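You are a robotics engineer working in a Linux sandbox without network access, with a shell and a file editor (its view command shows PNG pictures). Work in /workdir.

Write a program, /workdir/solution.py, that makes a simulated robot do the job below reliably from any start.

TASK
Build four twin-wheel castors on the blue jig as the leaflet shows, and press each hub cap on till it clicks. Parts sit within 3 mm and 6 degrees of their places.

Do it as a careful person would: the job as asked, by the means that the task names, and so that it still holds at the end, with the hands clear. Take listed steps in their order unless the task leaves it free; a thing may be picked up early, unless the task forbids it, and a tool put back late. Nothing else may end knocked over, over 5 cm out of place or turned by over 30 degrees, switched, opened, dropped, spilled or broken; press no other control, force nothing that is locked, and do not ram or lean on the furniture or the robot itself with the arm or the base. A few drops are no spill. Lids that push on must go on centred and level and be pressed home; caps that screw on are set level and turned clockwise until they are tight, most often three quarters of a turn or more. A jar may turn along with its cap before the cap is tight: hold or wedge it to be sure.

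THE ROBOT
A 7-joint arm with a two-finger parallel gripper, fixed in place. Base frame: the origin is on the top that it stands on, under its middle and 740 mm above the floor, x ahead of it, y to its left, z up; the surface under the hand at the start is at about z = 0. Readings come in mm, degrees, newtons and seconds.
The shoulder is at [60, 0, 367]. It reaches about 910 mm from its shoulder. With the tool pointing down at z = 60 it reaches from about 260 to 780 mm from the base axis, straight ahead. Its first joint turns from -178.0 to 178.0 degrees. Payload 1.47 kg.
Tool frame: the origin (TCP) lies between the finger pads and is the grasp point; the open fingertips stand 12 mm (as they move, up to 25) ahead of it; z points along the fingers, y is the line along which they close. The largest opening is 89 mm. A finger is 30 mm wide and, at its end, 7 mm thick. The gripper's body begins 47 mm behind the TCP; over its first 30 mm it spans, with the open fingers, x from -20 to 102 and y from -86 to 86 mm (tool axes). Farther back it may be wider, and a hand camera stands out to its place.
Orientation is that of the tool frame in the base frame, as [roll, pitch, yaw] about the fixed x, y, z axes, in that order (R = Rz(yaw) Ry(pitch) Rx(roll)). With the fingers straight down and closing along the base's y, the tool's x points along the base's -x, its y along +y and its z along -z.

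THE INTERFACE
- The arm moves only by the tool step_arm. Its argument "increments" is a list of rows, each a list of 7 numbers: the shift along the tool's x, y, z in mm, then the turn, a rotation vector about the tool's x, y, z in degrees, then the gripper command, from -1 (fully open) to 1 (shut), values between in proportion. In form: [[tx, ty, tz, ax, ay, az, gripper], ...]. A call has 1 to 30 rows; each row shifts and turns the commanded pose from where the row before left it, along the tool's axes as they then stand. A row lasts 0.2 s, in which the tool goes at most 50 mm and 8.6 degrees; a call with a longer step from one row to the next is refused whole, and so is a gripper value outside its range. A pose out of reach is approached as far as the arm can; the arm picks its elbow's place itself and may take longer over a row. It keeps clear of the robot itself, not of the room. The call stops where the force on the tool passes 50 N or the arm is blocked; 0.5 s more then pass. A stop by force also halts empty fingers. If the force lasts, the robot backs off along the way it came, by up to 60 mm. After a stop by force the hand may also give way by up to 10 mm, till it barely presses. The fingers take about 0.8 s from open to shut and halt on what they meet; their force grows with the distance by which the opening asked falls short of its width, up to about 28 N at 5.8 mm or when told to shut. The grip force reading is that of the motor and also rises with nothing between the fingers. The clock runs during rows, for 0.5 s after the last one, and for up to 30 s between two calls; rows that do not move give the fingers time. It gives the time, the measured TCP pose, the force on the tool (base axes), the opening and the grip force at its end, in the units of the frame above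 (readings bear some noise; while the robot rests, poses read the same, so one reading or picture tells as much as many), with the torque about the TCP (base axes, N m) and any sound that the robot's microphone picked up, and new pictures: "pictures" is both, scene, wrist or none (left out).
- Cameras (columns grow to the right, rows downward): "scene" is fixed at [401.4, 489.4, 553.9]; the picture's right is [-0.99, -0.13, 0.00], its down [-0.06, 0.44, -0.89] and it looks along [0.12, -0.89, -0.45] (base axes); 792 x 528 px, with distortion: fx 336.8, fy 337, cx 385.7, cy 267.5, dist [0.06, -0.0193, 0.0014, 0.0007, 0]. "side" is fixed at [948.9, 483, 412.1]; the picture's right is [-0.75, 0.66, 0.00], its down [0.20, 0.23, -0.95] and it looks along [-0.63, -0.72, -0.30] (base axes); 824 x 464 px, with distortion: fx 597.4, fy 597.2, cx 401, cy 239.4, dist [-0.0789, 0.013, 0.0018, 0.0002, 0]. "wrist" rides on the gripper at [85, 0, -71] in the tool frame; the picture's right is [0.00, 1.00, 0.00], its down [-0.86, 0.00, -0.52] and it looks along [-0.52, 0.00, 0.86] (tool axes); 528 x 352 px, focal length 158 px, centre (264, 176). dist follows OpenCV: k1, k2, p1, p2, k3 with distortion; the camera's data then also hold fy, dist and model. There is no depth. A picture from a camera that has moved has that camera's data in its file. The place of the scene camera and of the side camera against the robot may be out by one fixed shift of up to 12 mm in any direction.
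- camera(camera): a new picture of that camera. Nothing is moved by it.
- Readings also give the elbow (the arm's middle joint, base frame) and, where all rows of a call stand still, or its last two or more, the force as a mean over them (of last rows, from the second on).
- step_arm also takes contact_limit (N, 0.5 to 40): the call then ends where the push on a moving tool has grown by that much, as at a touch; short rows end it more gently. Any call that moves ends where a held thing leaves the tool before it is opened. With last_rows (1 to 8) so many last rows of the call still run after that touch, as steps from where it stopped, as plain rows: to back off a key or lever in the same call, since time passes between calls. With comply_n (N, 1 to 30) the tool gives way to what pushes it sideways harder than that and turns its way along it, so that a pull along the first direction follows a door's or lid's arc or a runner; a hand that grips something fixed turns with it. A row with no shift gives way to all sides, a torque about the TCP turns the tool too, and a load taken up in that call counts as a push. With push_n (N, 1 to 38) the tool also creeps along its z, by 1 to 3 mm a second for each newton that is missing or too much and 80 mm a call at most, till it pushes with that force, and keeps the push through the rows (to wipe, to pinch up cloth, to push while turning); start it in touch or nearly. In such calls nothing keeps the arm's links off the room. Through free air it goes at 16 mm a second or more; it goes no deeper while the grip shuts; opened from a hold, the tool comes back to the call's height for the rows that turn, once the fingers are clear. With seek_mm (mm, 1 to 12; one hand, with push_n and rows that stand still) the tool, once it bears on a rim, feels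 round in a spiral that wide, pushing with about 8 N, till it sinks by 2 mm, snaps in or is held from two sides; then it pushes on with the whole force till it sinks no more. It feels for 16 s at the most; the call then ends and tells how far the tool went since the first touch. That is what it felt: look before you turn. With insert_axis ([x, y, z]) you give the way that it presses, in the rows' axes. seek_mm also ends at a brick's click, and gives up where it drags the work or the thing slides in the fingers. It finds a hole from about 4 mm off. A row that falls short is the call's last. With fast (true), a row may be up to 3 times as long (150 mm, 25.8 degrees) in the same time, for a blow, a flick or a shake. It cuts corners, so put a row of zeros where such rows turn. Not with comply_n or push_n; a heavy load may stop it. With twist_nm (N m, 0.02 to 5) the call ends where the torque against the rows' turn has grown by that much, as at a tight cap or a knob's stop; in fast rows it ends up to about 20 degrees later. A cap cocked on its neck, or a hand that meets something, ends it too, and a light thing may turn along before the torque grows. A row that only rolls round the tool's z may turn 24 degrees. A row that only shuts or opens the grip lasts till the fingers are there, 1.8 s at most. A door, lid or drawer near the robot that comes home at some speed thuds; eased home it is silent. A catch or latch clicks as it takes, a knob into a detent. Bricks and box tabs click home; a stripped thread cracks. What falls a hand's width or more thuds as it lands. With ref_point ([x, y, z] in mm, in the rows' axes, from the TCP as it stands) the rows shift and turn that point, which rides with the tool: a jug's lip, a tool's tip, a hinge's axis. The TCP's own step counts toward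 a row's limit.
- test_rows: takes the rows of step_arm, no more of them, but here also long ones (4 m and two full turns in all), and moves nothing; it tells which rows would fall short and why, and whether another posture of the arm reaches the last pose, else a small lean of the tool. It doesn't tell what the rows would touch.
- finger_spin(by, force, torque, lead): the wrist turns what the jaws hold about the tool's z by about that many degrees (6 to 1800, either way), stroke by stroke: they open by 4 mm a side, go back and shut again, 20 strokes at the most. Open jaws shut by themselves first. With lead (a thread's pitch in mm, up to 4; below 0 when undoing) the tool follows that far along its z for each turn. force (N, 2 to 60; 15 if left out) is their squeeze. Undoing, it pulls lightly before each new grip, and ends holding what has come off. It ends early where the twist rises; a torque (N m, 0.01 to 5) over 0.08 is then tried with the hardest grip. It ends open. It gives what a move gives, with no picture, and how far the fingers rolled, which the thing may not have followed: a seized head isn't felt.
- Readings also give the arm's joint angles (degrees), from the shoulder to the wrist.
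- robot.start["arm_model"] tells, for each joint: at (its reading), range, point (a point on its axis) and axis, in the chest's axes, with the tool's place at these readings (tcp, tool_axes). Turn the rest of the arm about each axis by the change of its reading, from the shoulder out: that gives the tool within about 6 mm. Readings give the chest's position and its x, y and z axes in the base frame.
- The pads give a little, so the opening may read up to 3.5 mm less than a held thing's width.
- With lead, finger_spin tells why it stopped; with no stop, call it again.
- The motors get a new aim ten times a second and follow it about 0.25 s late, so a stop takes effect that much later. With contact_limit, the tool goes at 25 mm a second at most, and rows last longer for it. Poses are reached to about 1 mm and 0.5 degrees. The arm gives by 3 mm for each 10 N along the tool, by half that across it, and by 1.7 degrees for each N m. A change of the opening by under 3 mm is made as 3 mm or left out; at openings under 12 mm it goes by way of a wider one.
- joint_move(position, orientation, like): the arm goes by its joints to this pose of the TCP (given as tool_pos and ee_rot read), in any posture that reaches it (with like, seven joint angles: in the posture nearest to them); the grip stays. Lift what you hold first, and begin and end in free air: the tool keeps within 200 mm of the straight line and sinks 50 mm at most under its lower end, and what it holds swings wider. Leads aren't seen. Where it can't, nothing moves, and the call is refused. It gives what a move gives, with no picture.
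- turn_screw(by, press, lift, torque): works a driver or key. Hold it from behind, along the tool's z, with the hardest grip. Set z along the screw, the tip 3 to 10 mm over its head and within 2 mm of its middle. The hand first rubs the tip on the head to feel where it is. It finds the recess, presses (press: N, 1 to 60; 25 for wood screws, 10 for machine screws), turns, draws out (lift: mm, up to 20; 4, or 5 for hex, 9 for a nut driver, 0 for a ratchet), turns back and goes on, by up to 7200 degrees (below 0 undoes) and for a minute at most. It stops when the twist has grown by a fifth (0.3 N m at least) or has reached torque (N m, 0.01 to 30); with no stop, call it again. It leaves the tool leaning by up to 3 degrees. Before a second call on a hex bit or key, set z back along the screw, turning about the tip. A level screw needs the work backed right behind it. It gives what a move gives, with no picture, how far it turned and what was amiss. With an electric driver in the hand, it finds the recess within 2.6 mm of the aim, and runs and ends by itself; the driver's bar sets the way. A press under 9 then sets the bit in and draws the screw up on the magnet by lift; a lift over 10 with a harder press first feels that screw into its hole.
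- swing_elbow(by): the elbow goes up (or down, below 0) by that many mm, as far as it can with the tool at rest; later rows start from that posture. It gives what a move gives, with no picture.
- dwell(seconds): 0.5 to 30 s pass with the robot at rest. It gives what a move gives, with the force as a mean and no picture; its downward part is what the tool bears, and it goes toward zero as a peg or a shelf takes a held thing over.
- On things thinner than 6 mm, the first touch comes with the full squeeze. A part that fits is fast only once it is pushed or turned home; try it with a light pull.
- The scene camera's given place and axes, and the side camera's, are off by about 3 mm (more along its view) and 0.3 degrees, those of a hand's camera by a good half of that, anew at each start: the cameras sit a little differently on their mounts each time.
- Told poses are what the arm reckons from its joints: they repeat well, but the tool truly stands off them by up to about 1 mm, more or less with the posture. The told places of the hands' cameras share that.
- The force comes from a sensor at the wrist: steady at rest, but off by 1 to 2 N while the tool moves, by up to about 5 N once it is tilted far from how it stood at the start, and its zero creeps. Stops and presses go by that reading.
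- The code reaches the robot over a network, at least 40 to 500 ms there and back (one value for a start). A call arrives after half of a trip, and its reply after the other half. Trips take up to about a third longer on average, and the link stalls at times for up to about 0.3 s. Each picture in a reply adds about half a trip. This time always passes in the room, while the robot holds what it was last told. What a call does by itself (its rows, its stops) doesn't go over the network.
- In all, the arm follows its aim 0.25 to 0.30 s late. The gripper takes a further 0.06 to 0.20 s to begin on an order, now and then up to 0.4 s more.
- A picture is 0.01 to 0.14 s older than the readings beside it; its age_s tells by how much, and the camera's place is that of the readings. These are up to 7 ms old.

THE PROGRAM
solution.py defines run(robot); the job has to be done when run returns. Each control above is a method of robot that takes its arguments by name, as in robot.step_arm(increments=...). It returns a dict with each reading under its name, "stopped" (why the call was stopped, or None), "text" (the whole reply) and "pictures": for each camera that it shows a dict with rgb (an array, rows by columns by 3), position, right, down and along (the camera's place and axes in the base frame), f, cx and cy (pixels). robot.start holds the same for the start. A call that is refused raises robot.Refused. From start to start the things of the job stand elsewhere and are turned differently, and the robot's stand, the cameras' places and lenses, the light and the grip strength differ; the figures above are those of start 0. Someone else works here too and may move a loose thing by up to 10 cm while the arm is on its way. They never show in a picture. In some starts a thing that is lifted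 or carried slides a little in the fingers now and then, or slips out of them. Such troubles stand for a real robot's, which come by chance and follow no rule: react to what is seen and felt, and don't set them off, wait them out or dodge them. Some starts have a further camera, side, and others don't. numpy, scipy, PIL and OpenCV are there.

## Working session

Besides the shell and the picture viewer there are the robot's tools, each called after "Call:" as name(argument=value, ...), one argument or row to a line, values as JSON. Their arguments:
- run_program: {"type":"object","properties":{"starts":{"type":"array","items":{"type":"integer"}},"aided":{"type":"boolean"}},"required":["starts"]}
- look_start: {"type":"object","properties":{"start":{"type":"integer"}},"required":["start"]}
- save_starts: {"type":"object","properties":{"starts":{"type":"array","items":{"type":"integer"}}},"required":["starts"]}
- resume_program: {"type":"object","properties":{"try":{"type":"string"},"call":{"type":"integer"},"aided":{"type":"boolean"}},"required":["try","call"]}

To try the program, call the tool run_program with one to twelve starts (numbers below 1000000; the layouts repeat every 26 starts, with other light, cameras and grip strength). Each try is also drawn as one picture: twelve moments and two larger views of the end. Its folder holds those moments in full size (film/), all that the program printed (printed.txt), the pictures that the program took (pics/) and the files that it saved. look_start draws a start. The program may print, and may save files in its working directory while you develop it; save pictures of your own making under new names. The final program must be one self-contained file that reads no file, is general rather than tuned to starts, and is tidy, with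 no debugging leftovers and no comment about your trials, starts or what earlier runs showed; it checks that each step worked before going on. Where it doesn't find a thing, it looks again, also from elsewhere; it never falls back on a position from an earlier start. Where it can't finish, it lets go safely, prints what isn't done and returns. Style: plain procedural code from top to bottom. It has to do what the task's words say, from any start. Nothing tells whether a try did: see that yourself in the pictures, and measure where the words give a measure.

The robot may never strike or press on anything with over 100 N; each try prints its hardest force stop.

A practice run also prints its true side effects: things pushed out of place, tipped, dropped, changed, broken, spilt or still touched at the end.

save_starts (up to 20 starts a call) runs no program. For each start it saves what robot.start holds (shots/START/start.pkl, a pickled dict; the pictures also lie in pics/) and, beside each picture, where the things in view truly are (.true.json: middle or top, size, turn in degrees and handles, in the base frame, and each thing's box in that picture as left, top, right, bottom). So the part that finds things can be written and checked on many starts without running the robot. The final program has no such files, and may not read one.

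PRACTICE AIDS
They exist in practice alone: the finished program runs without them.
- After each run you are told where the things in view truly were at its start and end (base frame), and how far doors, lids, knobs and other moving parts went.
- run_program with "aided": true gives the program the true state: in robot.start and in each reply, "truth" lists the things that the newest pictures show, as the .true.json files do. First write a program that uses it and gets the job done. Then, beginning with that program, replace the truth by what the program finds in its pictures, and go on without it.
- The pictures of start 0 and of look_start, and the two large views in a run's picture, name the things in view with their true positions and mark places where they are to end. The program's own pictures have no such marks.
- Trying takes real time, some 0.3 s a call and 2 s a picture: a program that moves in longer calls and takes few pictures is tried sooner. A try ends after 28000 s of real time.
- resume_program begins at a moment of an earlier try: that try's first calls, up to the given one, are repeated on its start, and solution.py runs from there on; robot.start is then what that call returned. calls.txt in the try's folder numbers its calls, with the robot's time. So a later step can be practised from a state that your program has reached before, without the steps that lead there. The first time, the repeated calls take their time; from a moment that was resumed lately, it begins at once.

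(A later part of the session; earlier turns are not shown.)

View /tmp/a.png

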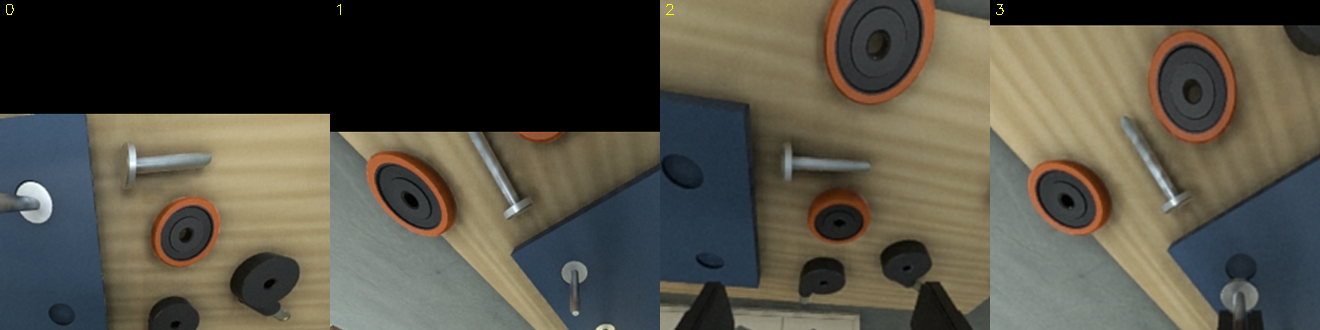

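```bash
cd /workdir/dev && wc -l p[0-9]_*.py && cat p1_geometry.py p2_motion.py
```

```text
  231 p1_geometry.py
  222 p2_motion.py
  289 p3_vision.py
  266 p4_parts.py
  163 p5_grasp.py
  419 p6_work.py
 1590 total
"""Builds four twin-wheel castors on the blue jig: axle pins, wheels, bodies, wheels, hub caps.

Lengths are in mm and angles in degrees. A pose is a 4 x 4 matrix in the robot's base frame.
A part's own frame stands on the middle of its underside, with z along its bore.
The bench frame stands on the table under the jig's middle, with x toward the leaflet.
"""
import itertools

import cv2
import numpy as np
from scipy.spatial.transform import Rotation


# ---------------------------------------------------------------- geometry

def frame(shift=(0, 0, 0), turn=(0, 0, 0)):
    """Pose, or array of poses, from a position and a rotation vector."""
    shift, turn = np.broadcast_arrays(np.asarray(shift, float), np.asarray(turn, float))
    pose = np.zeros(shift.shape[:-1] + (4, 4))
    matrix = Rotation.from_rotvec(np.radians(turn.reshape(-1, 3))).as_matrix()
    pose[..., :3, :3] = matrix.reshape(shift.shape[:-1] + (3, 3))
    pose[..., :3, 3] = shift
    pose[..., 3, 3] = 1
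    return pose


def about(axis, angle):
    """Pose, or array of poses, turned about the x, y or z axis."""
    return frame(turn=np.multiply.outer(angle, np.eye(3)["xyz".index(axis)]))


def raised(pose, height):
    return frame((0, 0, height)) @ pose


def turn_of(pose):
    return np.degrees(Rotation.from_matrix(pose[..., :3, :3]).as_rotvec())


def tilt_of(pose):
    """Angle between the pose's z axis and straight up."""
    return np.degrees(np.arccos(np.clip(pose[..., 2, 2], -1, 1)))


def heading(vector):
    return np.degrees(np.arctan2(vector[..., 1], vector[..., 0]))


def wrapped(angle):
    return (angle + 180) % 360 - 180


def length(vectors):
    return np.sqrt(np.sum(np.square(vectors), axis=-1))


def unit(vectors):
    return vectors / np.maximum(length(vectors), 1e-9)[..., None]


def carried(pose, points):
    """Points of a pose's own frame in the outer frame."""
    return np.asarray(points) @ np.swapaxes(pose[..., :3, :3], -1, -2) + pose[..., None, :3, 3]


def within(pose, points):
    """Points of the outer frame in a pose's own frame."""
    return (points - pose[:3, 3]) @ pose[:3, :3]


def grid(*axes):
    return np.array(list(itertools.product(*axes)), float)


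def circle(radius, spacing):
    """Unit vectors round a level circle, about that far apart on it."""
    angles = np.linspace(0, 2 * np.pi, max(8, int(2 * np.pi * radius / spacing)), endpoint=False)
    return np.column_stack([np.cos(angles), np.sin(angles), 0 * angles])


def box(low, high, pose=np.eye(4)):
    low, high = np.minimum(low, high), np.maximum(low, high)
    return {"pose": pose @ frame((low + high) / 2), "half": (high - low) / 2, "round": False, "fillet": 0}


def drum(radius, bottom, top, pose=np.eye(4), fillet=0):
    return {"pose": pose @ frame((0, 0, (bottom + top) / 2)), "round": True, "fillet": fillet,
            "half": np.array([radius, radius, (top - bottom) / 2])}


def placed(solids, pose):
    return [dict(solid, pose=pose @ solid["pose"]) for solid in solids]


def skin(solids, spacing):
    """Points spread over the surfaces of solids."""
    found = []
    for solid in solids:
        half = solid["half"]
        steps = [np.linspace(-h, h, int(np.ceil(2 * h / spacing)) + 1) for h in half]
        if solid["round"]:
            rim = circle(half[0], spacing) * half
            points = np.vstack([rim + (0, 0, z) for z in steps[2]] + [grid([0], [0], steps[2][[0, -1]])])
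        else:
            points = grid(*steps)
            points = points[(np.abs(points) > half - 1e-6).any(axis=1)]
        found.append(carried(solid["pose"], points))
    return np.vstack(found)


def distance_to(solids, points, reach=60.0):
    """Distance of each point from the nearest solid, below 0 inside one and at most reach."""
    flat = points.reshape(-1, 3)
    nearest = np.full(len(flat), reach)
    low, high = flat.min(axis=0), flat.max(axis=0)
    for solid in solids:
        middle, span = solid["pose"][:3, 3], np.abs(solid["pose"][:3, :3]) @ solid["half"] + reach
        if (middle + span < low).any() or (middle - span > high).any():
            continue
        x, y, z = np.abs(within(solid["pose"], flat)).T
        sides = [np.hypot(x, y) - solid["half"][0]] if solid["round"] else [x - solid["half"][0], y - solid["half"][1]]
        beyond = np.array(sides + [z - solid["half"][2]])
        outside = np.sqrt(np.square(np.maximum(beyond, 0)).sum(axis=0))
        nearest = np.minimum(nearest, outside + np.minimum(beyond.max(axis=0), 0))
    return nearest.reshape(points.shape[:-1])


def hidden_by(solids, eye, points):
    """Which points cannot be seen from the eye because a solid is in the way."""
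    hidden = np.zeros(len(points), bool)
    if not len(points):
        return hidden
    middle = points.mean(axis=0)
    sight, size = eye - middle, length(points - middle).max()
    for solid in solids:
        offset = solid["pose"][:3, 3] - middle
        if length(offset - sight * np.clip(offset @ sight / (sight @ sight), 0, 1)) > size + length(solid["half"]):
            continue
        half = solid["half"] - 0.3 - 0.3 * solid["fillet"]
        start = within(solid["pose"], points)
        way = within(solid["pose"], eye) - start + 1e-9
        ends = np.sort([(-half - start) / way, (half - start) / way], axis=0)
        enter, leave = ends[0].max(axis=1), ends[1].min(axis=1)
        if solid["round"]:
            square = np.sum(way[:, :2] ** 2, axis=1)
            closest = -np.sum(start[:, :2] * way[:, :2], axis=1) / square
            miss = length(start[:, :2] + closest[:, None] * way[:, :2])
            chord = np.sqrt(np.maximum(half[0] ** 2 - miss ** 2, 0) / square)
            enter, leave = np.maximum(enter, closest - chord), np.minimum(leave, closest + chord)
        hidden |= np.maximum(enter, 0) < np.minimum(leave, 1)
    return hidden


# ---------------------------------------------------------------- the kit and the robot

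BOARD_TOP, JIG_TOP, POCKET_FLOOR = 9.0, 25.0, 21.0
BOARD_HALF, JIG_HALF = np.array([140.0, 370.0]), 90.0
POCKETS = grid((-46, 46), (-46, 46), [POCKET_FLOOR])
CAP_HEIGHT = 11.7
STEM_AXIS = frame((0, -15.5, 9), (0, 90, 0))
SHAPES = {
    "pin": [drum(12, 0, 4), drum(4, 4, 56), drum(2.3, 56, 60)],
    "wheel": [drum(25, 0, 15.5, fillet=3)],
    "body": [drum(22.5, 0, 18), drum(8.4, 0, 30.4, STEM_AXIS), drum(5.3, 30.4, 52.3, STEM_AXIS, fillet=2)],
    "cap": [drum(12, 0, CAP_HEIGHT, fillet=1)],
    "jig": [box((-89.6, -89.6, BOARD_TOP), (89.6, 89.6, JIG_TOP - 1))],
    "pocket": [],
}
STEPS = ["pin", "wheel", "body", "wheel", "cap"]
BODY_LEVEL = STEPS.index("body")
SEATS = [POCKET_FLOOR, 25.4, 40.6, 58.5, 74.5]
PIN_TOP = 81.0
PIN_LYING = 99.0
MIDDLES = {"pin": (0, 0, 30), "wheel": (0, 0, 7.75), "body": (0, 0, 9), "cap": (0, 0, 6),
           "jig": (0, 0, 0), "pocket": (0, 0, 0)}
ATTITUDES = {"pin": ("upright", "lying"), "wheel": ("upright", "lying"), "body": ("upright", "overturned"),
             "cap": ("upright", "lying")}
# Circles that show on the faces, as centre and radius.
MARKS = {
    "pin": [],
    "wheel": [((0, 0, z), radius) for z in (0.4, 15.1) for radius in (5.1, 11.8, 19.3)],
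    "body": [((0, 0, z), 5) for z in (0, 18)],
    "cap": [((0, 0, 0), 4.2), ((0, 0, 0), 11.2), ((0, 0, CAP_HEIGHT), 11.2)],
    "jig": [((x, y, JIG_TOP), 12.7) for x, y, _ in POCKETS],
    "pocket": [((0, 0, JIG_TOP - POCKET_FLOOR), 12.7)],
}
# How a part is gripped: its width, heights for the grip's middle, the stretch of its side that the pads can press.
GRIPS = {"pin": (8, (20, 30, 44), (7, 56)), "wheel": (50, (8,), (3, 12.6)), "body": (47, (9,), (0.5, 17.5)),
         "cap": (24, (6, 8), (1, 11))}
BODY_YAWS = np.array([-20, -60, 160, 120])
CLEARANCE = 14
TABLE = box((-3000, -3000, -100), (3000, 3000, 0))
PART_ZONE = box((-3000, -3000, -100), (3000, 3000, 70))
BOARD = box((*-BOARD_HALF, 0), (*BOARD_HALF, BOARD_TOP))
LEAFLET = box((0, -290, 0), (150, 290, 305), frame((157, 0, 0), (0, 32, 0)))
WALL = box((420, -3000, 0), (600, 3000, 2000))
CLUTTER = [box((110, -475, 0), (420, -1500, 70)), box((-400, -595, 0), (420, -1500, 110))]

BASE_AXIS = np.array([60.0, 0.0])
PLATE, POST = box((-138, -133, 68), (138, 213, 102)), drum(45, 100, 1200, frame((-105, 170, 0)))
STAND = [PLATE, POST, drum(110, 0, 70), drum(63, 100, 430, frame((*BASE_AXIS, 0)))]
FULL_OPENING = 88.8
FINGER_HALF_WIDTH = 15.5
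PALM = [box((-21, -51, -80), (29, 51, -47)), box((-37, -51, -150), (37, 51, -80)),
        box((-58, -18, -116), (-30, 18, -77)), drum(42, -200, -150)]
CAMERA_MOUNT = frame((85, 0, -71), (0, -31, 0))
CAMERA_BODY = [box((-13, -14, -25), (13, 14, 0), CAMERA_MOUNT), box((-70, -6, -19), (-13, 6, -10), CAMERA_MOUNT)]
DOWN = about("x", 180)


def tip_depth(opening):
    """How far the fingertips stand ahead of the TCP; they swing on 55 mm links."""
    return np.sqrt(55 ** 2 - (opening / 2 - 9) ** 2) - 30


def fingers(opening):
    inner, tip = opening / 2, tip_depth(opening)
    steps = [(7, tip - 12, tip), (14, tip - 30, tip - 12), (20, tip - 48, tip - 30)]
    return [box((-FINGER_HALF_WIDTH, side * inner, top), (FINGER_HALF_WIDTH, side * (inner + thick), end))
            for side in (-1, 1) for thick, top, end in steps]


def knuckles(opening):
    inner, tip = opening / 2, tip_depth(opening)
    return [solid for side in (-1, 1) for solid in (
        box((-16, side * (inner + 3), tip - 70), (16, side * (inner + 27), tip - 44)),
        box((-8, side * (inner + 20), -80), (8, side * min(inner + 52, 88), tip - 56)))]


# What the program knows at the moment.
world = {}


# ---------------------------------------------------------------- where the arm can go

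def arm_at(angles):
    """Tool poses, joint points and joint axes for rows of joint angles."""
    model = world["arm"]
    link = np.tile(frame(world["chest"]), (len(angles), 1, 1))
    points, axes = [], []
    for point, axis, change in zip(model["point"], model["axis"], (angles - model["at"]).T):
        points.append(link[:, :3, :3] @ point + link[:, :3, 3])
        axes.append(link[:, :3, :3] @ axis)
        joint = frame(turn=np.outer(change, unit(axis)))
        joint[:, :3, 3] = point - joint[:, :3, :3] @ point
        link = link @ joint
    tool = frame(model["tcp"])
    tool[:3, :3] = model["tool_axes"].T
    return link @ tool, np.stack(points, axis=1), np.stack(axes, axis=1)


def polar(poses):
    """Tool poses as bearing from the base axis, radius, height, twist against the bearing and lean."""
    offset = poses[..., :2, 3] - BASE_AXIS
    bearing = heading(offset)
    upright = about("z", -bearing) @ poses @ DOWN
    twist = np.degrees(np.arctan2(upright[..., 1, 0] - upright[..., 0, 1], upright[..., 0, 0] + upright[..., 1, 1]))
    lean = turn_of(upright @ about("z", -twist))
    return np.stack([bearing, length(offset), poses[..., 2, 3], twist, lean[..., 0], lean[..., 1]], axis=-1)


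def from_polar(values):
    bearing, radius, height, twist, lean_x, lean_y = np.moveaxis(values, -1, 0)
    zero = 0 * radius
    leaning = frame(np.stack([radius, zero, height], axis=-1), np.stack([lean_x, lean_y, zero], axis=-1))
    return frame((*BASE_AXIS, 0)) @ about("z", bearing) @ leaning @ about("z", twist) @ DOWN


def postures(poses):
    """Elbow-up joint angles well inside the joints' ranges for tool poses, and by about how far each falls short."""
    values = polar(poses)
    angles = np.tile([0.0, 10, 0, 135, 0, 30, 0], (len(poses), 1))
    angles[:, 0], angles[:, 6] = values[:, 0], -values[:, 3]
    low, high = world["arm"]["range"].T + [(5, 5, 5, 35, 10, 10, 10), (-5, -5, -5, -4, -10, -10, -10)]
    ease = np.array([1, 1, 0.1, 1, 1, 1, 1])
    for _ in range(25):
        tool, points, axes = arm_at(angles)
        error = np.hstack([(poses - tool)[:, :3, 3] / 300, np.radians(turn_of(poses @ np.linalg.inv(tool)))])
        if length(error).max() < 1e-3:
            break
        effect = np.dstack([np.cross(axes, tool[:, None, :3, 3] - points) / 300, axes]) * ease[:, None]
        pull = np.linalg.solve(effect.transpose(0, 2, 1) @ effect + 2e-4 * np.eye(6), error[..., None])
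        step = np.degrees(effect @ pull)[..., 0] * ease
        angles = np.clip(angles + step * 25 / np.maximum(np.abs(step).max(axis=1, keepdims=True), 25), low, high)
    return angles, 300 * length(error) + np.maximum(np.abs(angles[:, 2]) - 24, 0)


def floors():
    """The solids that parts rest on."""
    return placed([TABLE, BOARD] + SHAPES["jig"], world["bench"])


def furniture():
    """The solids that stand round the board."""
    return placed([LEAFLET, WALL] + CLUTTER, world["bench"])


def known_parts(but=None):
    return [part for part in sum(world["stacks"], world["loose"]) if part is not but]


def solids_of(parts):
    return [solid for part in parts for solid in placed(SHAPES[part["kind"]], part["pose"])]


def obstacles():
    return STAND + floors() + furniture() + solids_of(known_parts())


def reachable(poses, slack=1.0):
    """Which tool poses the arm takes with its wrist, forearm and elbow clear of the room."""
    angles, shortfall = postures(poses)
    points = arm_at(angles)[1]
    elbow, wrist, flange = points[:, 3], points[:, 5], points[:, 6]
    links = np.stack([elbow, (elbow + wrist) / 2, wrist, flange + (flange - poses[:, :3, 3]) / 2], axis=1)
    room = distance_to(floors() + furniture() + [PLATE, POST], links, 90.0).min(axis=1)
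    return (shortfall < slack) & (room > 63 - slack)


def room_for_hand(poses, opening, solids, reach=20.0):
    """Least distance of the hand from the solids at each tool pose; its bulky parts count as 4 mm wider."""
    fine = skin(fingers(opening), 8)
    coarse = skin(PALM + CAMERA_BODY + knuckles(opening), 14)
    return np.minimum(distance_to(solids, carried(poses, fine), reach).min(axis=-1),
                      distance_to(solids, carried(poses, coarse), reach + 4).min(axis=-1) - 4)


def room_for_load(poses, solids, reach=20.0):
    held = world["held"]
    if held is None:
        return np.full(len(poses), reach)
    points = carried(held["pose"], skin(SHAPES[held["kind"]], 6))
    return distance_to(solids, carried(poses, points), reach).min(axis=-1)


def line(start, end, shift=40.0, turn=8.0):
    """Poses along the straight way from one pose to another, no step being longer than asked."""
    way, spin = (end - start)[:3, 3], turn_of(np.linalg.inv(start) @ end)
    count = int(np.ceil(max(length(way) / shift, length(spin) / turn, 1e-3)))
    share = np.arange(1, count + 1) / count
    return frame(np.outer(share, way)) @ start @ frame(turn=np.outer(share, spin))


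def arc(start, end, shift=40.0, turn=8.0):
    """Poses along a way round the base axis on which the last joint never passes its end."""
    first, last = polar(start), polar(end)

    def poses_at(shares):
        values = first + np.outer(shares, last - first)
        values[:, 1] = 1 / ((1 - shares) / first[1] + shares / last[1])
        return from_polar(values)

    shares = np.linspace(0, 1, 101)
    poses = poses_at(shares)
    steps = np.linalg.inv(poses[:-1]) @ poses[1:]
    spent = np.cumsum([0, *np.maximum(length(steps[:, :3, 3]) / shift, length(turn_of(steps)) / turn) + 1e-9])
    return poses_at(np.interp(np.linspace(0, spent[-1], int(np.ceil(spent[-1])) + 1)[1:], spent, shares))


def gate(pose, height, radii):
    """The pose lifted to a height and brought within a range of radii from the base axis."""
    offset = pose[:2, 3] - BASE_AXIS
    shift = unit(offset) * (np.clip(length(offset), *radii) - length(offset))
    return frame((*shift, max(0, height - pose[2, 3]))) @ pose


def is_near(start, end):
    return len(arc(start, end)) <= 3


def route(start, end, opening):
    """The two corners of the lowest clear way between two tool poses: up, across and down. None if there is none."""
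    solids = obstacles()
    lowest = min(start[2, 3], end[2, 3])
    for rise, radii in itertools.product((0, 30, 60, 100, 150, 220), ((0, 2000), (270, 660), (340, 580))):
        first, last = gate(start, lowest + rise, radii), gate(end, lowest + rise, radii)
        legs = [(arc(first, last, 12.0, 5.0), 10 if is_near(first, last) else 19),
                (line(start, first, 12.0, 5.0), 2.5), (line(last, end, 12.0, 5.0), 2.5)]
        if all(min(room_for_hand(poses, opening, solids).min(), room_for_load(poses, solids).min()) > margin
               for poses, margin in legs) and reachable(np.concatenate([poses[::-3] for poses, _ in legs]), 4).all():
            return first, last
    return None


# ---------------------------------------------------------------- moving

def take_reply(reply):
    """Notes the readings of a call that may have moved the arm."""
    world["reply"] = reply
    world["tool"] = frame(reply["tool_pos"], Rotation.from_euler("xyz", np.radians(reply["ee_rot"])).as_rotvec(True))
    world["heard"] += str(reply.get("heard", ""))


def follow(poses, **options):
    """Sends the tool through poses. Returns False if a touch that was asked for ended the move."""
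    grip = float(np.clip(1 - 2 * world["opening"] / FULL_OPENING, -1, 1))
    for first in range(0, len(poses), 30):
        chain = np.array([world["aim"], *poses[first:first + 30]])
        steps = np.linalg.inv(chain[:-1]) @ chain[1:]
        rows = [[*step[:3, 3].tolist(), *turn_of(step).tolist(), grip] for step in steps]
        take_reply(world["robot"].step_arm(increments=rows, **options))
        stopped, tool = world["reply"]["stopped"], world["tool"]
        short = any("out of reach" in name for name in world["reply"]) or length((tool - chain[-1])[:3, 3]) > 22
        if stopped or short:
            world["aim"] = tool
            if "contact_limit" in options and "as much as was asked" in str(stopped):
                return False
            raise RuntimeError(f"the arm stopped early ({stopped or 'short of its aim'})")
        world["aim"] = chain[-1]
        if length(np.subtract(world["reply"]["force"], world["rest_force"])) < 1.5:
            error = np.linalg.inv(chain[-1]) @ tool
            world["aim"] = chain[-1] @ frame(0.3 * error[:3, 3], 0.3 * turn_of(error))
    return True


def move(end, shift=40.0, **options):
    return follow(line(world["aim"], end, shift, shift / 5), **options)


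def set_opening(opening):
    world["opening"] = opening
    follow([world["aim"]] * 2)


def take_posture(pose):
    """Goes by the joints to a pose in free air, since long moves by rows let the elbow drift to the side."""
    robot, turn = world["robot"], Rotation.from_matrix(pose[:3, :3]).as_euler("xyz", degrees=True)
    try:
        take_reply(robot.joint_move(position=pose[:3, 3].tolist(), orientation=turn.tolist(),
                                    like=postures(pose[None])[0][0].tolist()))
    except robot.Refused:
        follow(arc(world["aim"], pose))
        return
    world["aim"] = world["tool"]
    if world["reply"]["stopped"]:
        raise RuntimeError(f"the arm stopped early ({world['reply']['stopped']})")


def travel(end):
    """Takes the hand and what it holds to a pose by a clear way."""
    corners = route(world["aim"], end, world["reply"]["finger_gap"])
    if corners is None:
        raise RuntimeError("no clear way")
    first, last = corners
    if length(first - world["aim"]).max() > 1:
        move(first)
    if is_near(first, last):
        follow(arc(world["aim"], last))
    else:
        for pose in arc(first, last, 150.0, 60.0):
            take_posture(pose)
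    move(end)
    world["rest_force"] = np.array(world["reply"]["force"])
```

```bash
cd /workdir/dev && cat p4_parts.py p5_grasp.py
```

```text
# ---------------------------------------------------------------- finding the parts

def floor_at(points, margin=0):
    """Height of the table, the board or the jig under points; board and jig count as wider by the margin."""
    offset = np.abs(within(world["bench"], points)[..., :2]) - margin
    return np.select([(offset < JIG_HALF).all(axis=-1), (offset < BOARD_HALF).all(axis=-1)], [JIG_TOP, BOARD_TOP], 0.0)


def settled(kind, pose):
    """The pose let down until the part touches what is under it."""
    points = carried(pose, skin(SHAPES[kind], 3))
    return raised(pose, np.max(floor_at(points) - points[:, 2]))


def middle_of(kind, pose):
    return carried(pose, MIDDLES[kind])[..., 0, :]


def blockers_round(spot, but=None):
    """What may hide a spot from the camera."""
    near = [part for part in known_parts(but) if length(part["pose"][:3, 3] - spot) < 130]
    return STAND + floors()[1:] + furniture() + solids_of(near)


def sharpness(view, points):
    """How finely a view shows level things at points; 0 where it does not show them."""
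    flat = points.reshape(-1, 3)
    eye = view["pose"][:3, 3]
    seen = in_picture(view, project(view, flat), 8) & ~hidden_by(view["hand"] + STAND + furniture(), eye, flat)
    return (seen * 200 ** 2 * unit(eye - flat)[:, 2] ** 2 / length(eye - flat) ** 2).reshape(points.shape[:-1])


def best_views(views, spot, count=4):
    merits = np.array([sharpness(view, spot + 12 * circle(1, 1)).mean() for view in views])
    return [views[index] for index in np.argsort(-merits)[:count] if merits[index] > max(0.08, 0.25 * merits.max())]


def edge_map(views):
    """Spots on a level grid over the bench and the edge field that the views agree on there."""
    step = 1.5
    across, along = np.meshgrid(np.arange(-440, 260, step), np.arange(-570, 570, step))
    spots = carried(world["bench"], np.dstack([across, along, np.full_like(along, 14)]))
    total, weights = 0, 0.01
    for view in views:
        weight = cv2.erode(sharpness(view, spots[::4, ::4]), np.ones((3, 3)))
        weight = cv2.resize(weight, along.shape[::-1])[..., None]
        light = np.log(cv2.GaussianBlur(sample(view["image"], project(view, spots)), (0, 0), 0.7) + 15)
        total, weights = total + weight ** 2 * edge_field(light), weights + weight ** 2
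    return spots, (total / weights).astype(np.float32), step


def likely_spots(views):
    """For small discs, large discs and short rods: where the views seem to show one, the likeliest first."""
    spots, field, step = edge_map(views)
    x, y = np.meshgrid(*[np.arange(-40, 41) * step] * 2)
    radius, angle = np.hypot(x, y), np.arctan2(y, x)

    def response(mask, direction):
        kernels = (mask * np.cos(2 * direction), mask * np.sin(2 * direction))
        return sum(cv2.filter2D(field[..., index], -1, kernels[index] / mask.sum()) for index in (0, 1))

    def disc(inner, outer):
        sectors = [response((radius > inner) & (radius < outer) & (np.cos(2 * (angle - turn)) > 0.5), angle)
                   for turn in np.radians([0, 45, 90, 135])]
        return (np.min(sectors, axis=0) + np.mean(sectors, axis=0)) / 2

    def rod(turn):
        along, across = x * np.cos(turn) + y * np.sin(turn), y * np.cos(turn) - x * np.sin(turn)
        middle, *ends = (response((np.abs(along - shift) < half) & (np.abs(across) < wide), turn + np.pi / 2)
                         for shift, half, wide in ((0, 24, 7), (-51, 9, 24), (51, 9, 24)))
        return middle - 3 * np.maximum(np.max(ends, axis=0), 0)

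    found = {}
    rods = np.max([rod(turn) for turn in np.radians(np.arange(0, 180, 15))], axis=0)
    for name, score, least in (("small", disc(8, 14), 0.13), ("large", disc(19, 27), 0.2), ("rod", rods, 0.15)):
        peaks = (score == cv2.dilate(score, np.ones((21, 21)))) & (score > least)
        found[name] = spots[peaks][np.argsort(-score[peaks])]
    return found


def resting_poses(kind, spot, attitude):
    """Groups of poses in which a part may rest with its middle over a spot: upright, lying or overturned."""
    radius = SHAPES[kind][0]["half"][0]
    centred = frame(np.negative(MIDDLES[kind]))
    if attitude == "lying":
        turns = about("z", np.arange(0, 360, 10)) @ about("y", PIN_LYING if kind == "pin" else 90)
        return [np.array([settled(kind, frame(spot) @ turn @ centred) for turn in turns])]
    turns = about("z", np.arange(0, 360, 45 if kind == "body" else 360)) @ about("x", 180 * (attitude == "overturned"))
    ring = circle(radius + 4, 3)
    floors = floor_at(spot + ring * (radius + 4))
    groups = [frame((*spot[:2], floor + MIDDLES[kind][2])) @ turns @ centred for floor in np.unique(floors)]
    if len(groups) > 1 and kind != "pin":
        axes = about("z", (-30, 0, 30))[:, :3, :3] @ np.cross(unit(floors @ ring), (0, 0, 1))
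        for tilt in (30, 42, 54) if kind == "cap" else (13, 20):
            poses = (frame(spot, tilt * axes)[:, None] @ turns @ centred).reshape(-1, 4, 4)
            lowest = carried(poses, skin(SHAPES[kind], 3))[..., 2].min(axis=1)
            groups.append(frame(np.outer(floors.min() - lowest, (0, 0, 1))) @ poses)
    return groups


def is_flat(pose):
    return abs(pose[2, 2]) > 0.99999


def can_rest(kind, pose):
    """Whether a part would stay in a pose, neither sunk in what is under it nor hanging over it."""
    if not is_flat(pose):
        return abs(settled(kind, pose)[2, 3] - pose[2, 3]) < 3.5 and 7 < tilt_of(pose) < 173
    middle, ring = middle_of(kind, pose), circle(30, 3)
    underside = middle[2] - MIDDLES[kind][2]
    return all(abs(floor_at(middle + ring * radius).max() - underside) < 1
               for radius in (3, SHAPES[kind][0]["half"][0] - 3.5))


def refit(kind, pose, views, blockers):
    """A resting part's pose, fitted closely: a flat one stays flat on its floor."""
    if is_flat(pose):
        return refine(kind, pose, views, blockers, (4, 4, 0, 0, 0, 10 * (kind == "body")))
    return refine(kind, pose, views, blockers, (4, 4, 0.3, 0.3, 0.3, 10) if kind == "pin" else (4, 4, 2, 8, 8, 10))


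def light_at(view, pose, radii, level):
    """The logarithm of a view's brightness on circles round a part's bore."""
    points = carried(pose, np.vstack([radius * circle(radius, 1) for radius in radii]) + (0, 0, level))
    return np.log(sample(view["image"], project(view, points)).mean(axis=1) + 15)


def has_plain_top(pose, views):
    """Whether the views show an even face, with neither bore nor pin, where the top of a cap would be."""
    return np.median([light_at(view, pose, (0.5, 2, 4, 6, 8), CAP_HEIGHT).std() for view in views]) < 0.09


def is_right_way_up(pose, views):
    """Whether the faces of a cap that the views see are as its pose says: a dark bore below and none on top."""
    votes = 0
    for view in views:
        facing = unit(within(pose, view["pose"][:3, 3]) - MIDDLES["cap"])[2]
        level = CAP_HEIGHT * (facing > 0)
        if abs(facing) > 0.4 and sharpness(view, carried(pose, 8 * circle(1, 1) + (0, 0, level))).min() > 0:
            middle, ring = (light_at(view, pose, [radius], level).mean() for radius in (1.5, 7.5))
            votes += 1 if (ring - middle > 0.2) == (facing < 0) else -1
    return votes >= 0


def warmth_at(view, points):
    """How much redder than blue a view is at those of some points that it shows."""
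    pixels = project(view, points)
    light = np.log(sample(view["image"], pixels) + 10)
    shown = in_picture(view, pixels) & ~hidden_by(view["hand"] + STAND, view["pose"][:3, 3], points)
    return light[shown, 0] - light[shown, 2]


def colour_match(kind, pose, views):
    """From 0 to 1, whether a cap at a pose is grey as it should be, not wooden or blue. Other parts pass."""
    if kind != "cap":
        return 1
    beside_jig = np.outer((-1, 1), range(100, 361, 20)).ravel()
    board = carried(world["bench"], grid(range(-130, 131, 20), beside_jig, [BOARD_TOP]))
    rings = [radius * circle(radius, 2) + (0, 0, z) for radius, z in grid((3, 6, 8.5), (3, 6, 9))]
    core = carried(pose, np.vstack(rings))
    shades = [warmth_at(view, core) - np.median(wood) for view in views if len(wood := warmth_at(view, board))]
    shades = np.concatenate(shades + [[-0.4]])
    return min(1, np.mean((shades > -0.58) & (shades < -0.17)) / 0.8) ** 2


def part_at(spot, kinds, attitudes, views):
    """The part that best explains what the views show at a spot, with a score and whether it is beyond doubt."""
    views, blockers = best_views(views, spot), blockers_round(spot)
    fits = []
    for kind, attitude in itertools.product(kinds, attitudes):
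        for poses in resting_poses(kind, spot, attitude) if attitude in ATTITUDES[kind] else []:
            pose = refit(kind, best_match(kind, poses, views, blockers, level_shifts(8, 2))[1], views, blockers)
            if kind == "body":
                turned = pose @ about("z", np.arange(0, 360, 4))
                pose = refit(kind, best_match(kind, turned, views, blockers)[1], views, blockers)
            if kind == "cap" and not is_right_way_up(pose, views):
                pose = refit(kind, pose @ frame((0, 0, CAP_HEIGHT), (180, 0, 0)), views, blockers)
            belief = (1 if is_flat(pose) else 0.93) * (1 if can_rest(kind, pose) else 0.6)
            belief *= (0.93 if tilt_of(pose) > 120 else 1) * colour_match(kind, pose, views)
            belief *= 0.5 if kind == "cap" and not is_right_way_up(pose, views) else 1
            total, count = agreement(kind, pose, views, blockers)
            chance = 0.1 if list(kinds) == ["cap"] else 0.25
            fits.append(((total[0] - chance * count) * belief, kind, pose))
    evidence, kind, pose = max(fits, key=lambda fit: fit[0])
    rival = max([fit[0] for fit in fits if fit[1] != kind], default=0)
    score = match(kind, pose, views, blockers) * colour_match(kind, pose, views)
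    plain = is_flat(pose) and pose[2, 2] > 0 and score > 0.5 or kind == "wheel" and score > 0.6
    plain = plain and (kind != "cap" or has_plain_top(pose, views))
    return {"kind": kind, "pose": pose, "score": score, "sure": plain and rival < 0.85 * evidence}


def is_free(spot):
    """Whether a spot is neither in a known part or the furniture nor in a pocket."""
    solids = STAND + furniture() + solids_of(known_parts())
    pockets = carried(world["bench"], POCKETS)
    return distance_to(solids, spot[None])[0] > 5 and length((pockets - spot)[:, :2]).min() > 12


def lacking(kind):
    return len(POCKETS) * STEPS.count(kind) - sum(part["kind"] == kind for part in known_parts())


def is_wanted(part):
    return lacking(part["kind"]) > 0 and is_free(middle_of(part["kind"], part["pose"]))


def best_first(parts):
    return sorted(parts, key=lambda part: -part["score"])


def find_parts(views):
    """Notes the lacking parts that the views show clearly and returns those that they only hint at."""
    spots, doubts = likely_spots(views), []
    for shape, kinds, attitudes in (("large", ("wheel", "body"), ("upright", "overturned")),
                                    ("small", ("cap", "pin"), ("upright",)), ("rod", ("pin", "wheel"), ("lying",))):
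        if not any(lacking(kind) for kind in kinds):
            continue
        kinds = [kind for kind in kinds if lacking(kind) or shape != "rod"]
        free = [spot for spot in spots[shape] if is_free(spot)][:14]
        for part in best_first([part_at(spot, kinds, attitudes, views) for spot in free]):
            if part["sure"] and is_wanted(part):
                world["loose"].append(part)
            elif part["score"] > (0.12 if part["kind"] == "cap" else 0.2):
                doubts.append(part)
    return doubts


def views_round(spot):
    """Close views of a spot from three sides."""
    views = [view for side in (-120, 0, 120) for view in look_at(spot, 170, side)]
    if not views:
        raise RuntimeError("a place cannot be looked at")
    return views


def inspected(doubt):
    """What lies at a doubtful part's place, judged from close by."""
    spot = middle_of(doubt["kind"], doubt["pose"])
    views = views_round(spot)
    if doubt["kind"] == "pin" and tilt_of(doubt["pose"]) > 45:
        return part_at(spot, ["pin"], ["lying"], views)
    if doubt["kind"] in ("wheel", "body"):
        return part_at(spot, ["wheel", "body"], ["upright", "lying", "overturned"], views)
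    part = part_at(spot, ["cap", "pin"], ["upright"], views)
    return part if part["kind"] == "pin" else part_at(spot, ["cap"], ATTITUDES["cap"], views)


def take_stock(views, setbacks):
    """Finds the loose parts anew: on and near the board and, if some are lacking, farther out on the table."""
    world["loose"], faint = [], []
    for rows, ends in (((-150, 60), 400), ((-290, -40), 520)):
        if any(lacking(kind) for kind in GRIPS):
            views = views + survey_views(rows, ends - 30 * (setbacks % 3))
            limit = len(faint) + 6
            for doubt in best_first(find_parts(views)):
                spot = middle_of(doubt["kind"], doubt["pose"])
                if len(faint) < limit and is_wanted(doubt) and distance_to(solids_of(faint), spot[None])[0] > 0:
                    part = inspected(doubt)
                    (world["loose"] if part["score"] > 0.4 and is_wanted(part) else faint).append(part)
    for part in faint:
        part["score"] -= 0.03 * sum(length((failed - part["pose"])[:3, 3]) < 50 for failed in world["failed"])
    for part in best_first(faint):
        if part["score"] > (0.17 if part["kind"] == "cap" else 0.28) and is_wanted(part):
            world["loose"].append(part)


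# ---------------------------------------------------------------- planning how to take and place a part

def grips_for(kind):
    """Tool poses in a part's frame, closing across its bore; a label for alike ones; how well the pads hold."""
    width, heights, side = GRIPS[kind]
    offsets, depths = (0, -4, 4, -8, 8, -11, 11), np.arange(2, 8.1, 0.75)
    height, pitch, offset, depth = grid(heights, range(-150, 151, 10), offsets, depths).T
    tip = tip_depth(width)
    grips = frame(np.outer(height, (0, 0, 1))) @ DOWN @ about("y", pitch)
    grips = grips @ frame(np.column_stack([-offset, 0 * offset, depth - tip]))
    x, _, z = np.moveaxis(carried(np.linalg.inv(grips), grid([0], [0], np.arange(*side, 0.25))), -1, 0)
    hold = 0.25 * np.sum((np.abs(x) < 14.5) & (z < tip - 1.5), axis=1)
    label = pitch + 1000 * height * (np.abs(pitch) > 45)
    return grips, label, np.minimum(hold, 16) - 0.1 * np.abs(offset) + 0.05 * height * (hold > 12)


def tips_over_floor(poses, width):
    """Least height of the fingertips over what is under them."""
    tips = grid(np.linspace(-1, 1, 5) * FINGER_HALF_WIDTH, np.outer((-1, 1), width / 2 + np.array([0, 7, 14])).ravel(),
                [tip_depth(width)])
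    tips = carried(poses, tips)
    return np.min(tips[..., 2] - floor_at(tips, 3), axis=-1)


def way_out(pick):
    """Poses by which the hand leaves a pick, or comes to it: a short way straight up, then back along the fingers."""
    lifted = raised(pick, 10)
    return np.stack([pick, lifted, lifted @ frame((0, 0, -18)), lifted @ frame((0, 0, -36))])


def way_up(poses, rise):
    return np.stack([raised(poses, height) for height in np.linspace(0, rise, 4)])


def cost_of_way(poses, opening, parts):
    """For ways of a few poses each: a cost that grows with lean and tightness, infinite where one is blocked."""
    cost = np.full(poses.shape[1], np.inf)
    good = np.flatnonzero(reachable(poses[0])) if len(cost) else []
    if len(good):
        poses, solids = poses[:, good], STAND + furniture() + solids_of(parts)
        room = np.min([room_for_hand(step, opening, solids, 12) for step in poses], axis=0)
        clear = (room > 2.6) & reachable(poses[-1]) & (room_for_hand(poses[0], opening, floors(), 5) > 2)
        twist, lean = polar(poses[0])[:, 3], 180 - tilt_of(poses[0])
        effort = 0.3 * lean + 0.005 * lean ** 2 + 40 / np.maximum(room, 1) + (twist / 70) ** 2
        cost[good] = np.where(clear, effort, np.inf)
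    return cost


def turns_of(kind, pose):
    """The turns about a resting part's bore at which the fingers may close on it."""
    downhill = 0 if is_flat(pose) else heading(pose[2, :2])
    return about("z", BODY_YAWS if kind == "body" else downhill + np.arange(0, 360, 15))


def slant_of(poses):
    """How far from level the line is along which the fingers close."""
    return np.degrees(np.arcsin(np.minimum(np.abs(poses[..., 2, 1]), 1)))


def can_grip(kind, poses, steepest, slant):
    """Which tool poses keep within a lean and a slant, with the fingertips off the floor."""
    usable = (slant_of(poses) < slant) & (180 - tilt_of(poses) < steepest + 1)
    if usable.any():
        usable[usable] = tips_over_floor(poses[usable], GRIPS[kind][0]) > 2.4
    return usable


def failures_like(picks):
    """How many picks that went wrong were much like each of these."""
    changes = [np.linalg.inv(failed) @ picks for failed in world["failed"]]
    return sum((length(change[:, :3, 3]) < 25) & (length(turn_of(change)) < 25) for change in changes)


def plan_transfer(part, goals, rise, steepest):
    """The best grip (tool pose in the part's frame) and pose that bring a part to one of some goals, or None.

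    The hand comes down to the goal from a height of rise, leaning by no more than steepest.
    """
    kind, opening = part["kind"], GRIPS[part["kind"]][0] + CLEARANCE
    grips, label, hold = grips_for(kind)
    turns = turns_of(kind, part["pose"])
    picks = part["pose"] @ turns[:, None] @ grips
    possible = can_grip(kind, picks, 72, 21) & (hold >= 3.3)
    ends = np.concatenate([goal @ turns_of(kind, goal) for goal in goals])
    can_place = np.zeros((len(ends), len(grips)), bool)
    wanted = possible.any(axis=0)
    can_place[:, wanted] = can_grip(kind, ends[:, None] @ grips[wanted], steepest, 11.5)
    possible &= can_place.any(axis=0)
    options = [(row, np.argmax(hold * choice)) for row in range(len(turns)) for value in np.unique(label)
               if (choice := possible[row] & (label == value)).any()]
    if not options:
        return None
    rows, columns = np.transpose(options)
    costs = cost_of_way(way_out(picks[rows, columns]), opening, known_parts())
    costs += 80 / hold[columns] + 20 * failures_like(picks[rows, columns]) + 0.03 * slant_of(picks[rows, columns]) ** 2
    best, plan, place_costs = np.inf, None, {}
    for cost, row, column in sorted(zip(costs, rows, columns)):
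        if cost + 3 >= best:
            break
        if column not in place_costs:
            place_costs[column] = np.full(len(ends), np.inf)
            ways = way_up(ends[can_place[:, column]] @ grips[column], rise)
            place_costs[column][can_place[:, column]] = cost_of_way(ways, opening, known_parts(part))
        fitting = (np.arange(len(ends)) % len(turns) == row) | (kind != "body")
        totals = np.where(fitting, cost + place_costs[column], np.inf)
        if totals.min() < best and route(world["aim"], way_out(picks[row, column])[-1], opening):
            best, goal = totals.min(), ends[totals.argmin()] @ np.linalg.inv(turns[row])
            plan = {"part": part, "grip": turns[row] @ grips[column], "goal": goal, "cost": best}
    return plan


def seat_of(place, level):
    """Pose of the part at a level of the stack on one of the jig's pockets, in line with the pin if that is in."""
    pocket, stack = POCKETS[place], world["stacks"][place]
    seat = world["bench"] @ frame((*pocket[:2], SEATS[level]), (0, 0, 0 if pocket[0] > 0 else 180))
    if stack and level:
        seat[:2, 3] = stack[0]["pose"][:2, 3]
    return seat


def free_places(part):
    """A few level places in easy reach, roomy and not far from a part, where it can be set down."""
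    spots = carried(world["bench"], grid(np.arange(-280, 101, 20), np.arange(-500, 501, 20), [0]))
    spots[:, 2] = floor_at(spots)
    level = np.ptp(floor_at(spots[:, None] + 45 * circle(20, 5)), axis=1) == 0
    solids = STAND + furniture() + floors()[2:] + solids_of(known_parts(part))
    room = np.minimum(distance_to(solids, spots + (0, 0, 12), 110.0), distance_to(solids, spots + (0, 0, 70), 110.0))
    radius = length(spots[:, :2] - BASE_AXIS)
    merit = room - 0.1 * length(spots - part["pose"][:3, 3]) - 0.15 * np.abs(radius - 450)
    merit[~level | (room < 45) | (radius < 260) | (radius > 620)] = -np.inf
    places = []
    while len(places) < 5 and merit.max() > -np.inf:
        places.append(spots[merit.argmax()])
        merit[length(spots - places[-1]) < 100] = -np.inf
    return places


def standing_goals(kind, spot):
    """Poses from which a part comes to stand on a spot: upright, or so little aslant that it rights itself."""
    turns = frame(spot) @ about("z", np.arange(0, 360, 45))
    if kind == "body":
        return list(turns)
    return [turns[0]] + [settled(kind, turn @ about("y", 15 if kind == "pin" else 30)) for turn in turns]


def lying_goals(kind, spot):
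    """Poses in which a part lies on a spot with its top toward the robot, so that it can be stood up next."""
    poses = resting_poses(kind, spot, "lying")[0]
    return list(poses[np.argsort(np.abs(wrapped(heading(poses[:, :2, 2]) - heading(BASE_AXIS - spot[:2]))))[[0, 7, 8]]])


def plan_staging(part):
    """A plan that sets an awkward part down where it is easier to take: upright or, failing that, on its side."""
    kind, places = part["kind"], free_places(part)
    for goals_at in (standing_goals, lying_goals) if "lying" in ATTITUDES[kind] else (standing_goals,):
        goals = [goal for spot in places for goal in goals_at(kind, spot)
                 if length((goal - part["pose"])[:3, 3]) > 60 or goal[:3, 2] @ part["pose"][:3, 2] < 0.8]
        plan = plan_transfer(part, goals, 40, 66) if goals else None
        if plan is not None:
            return plan
    return None
```

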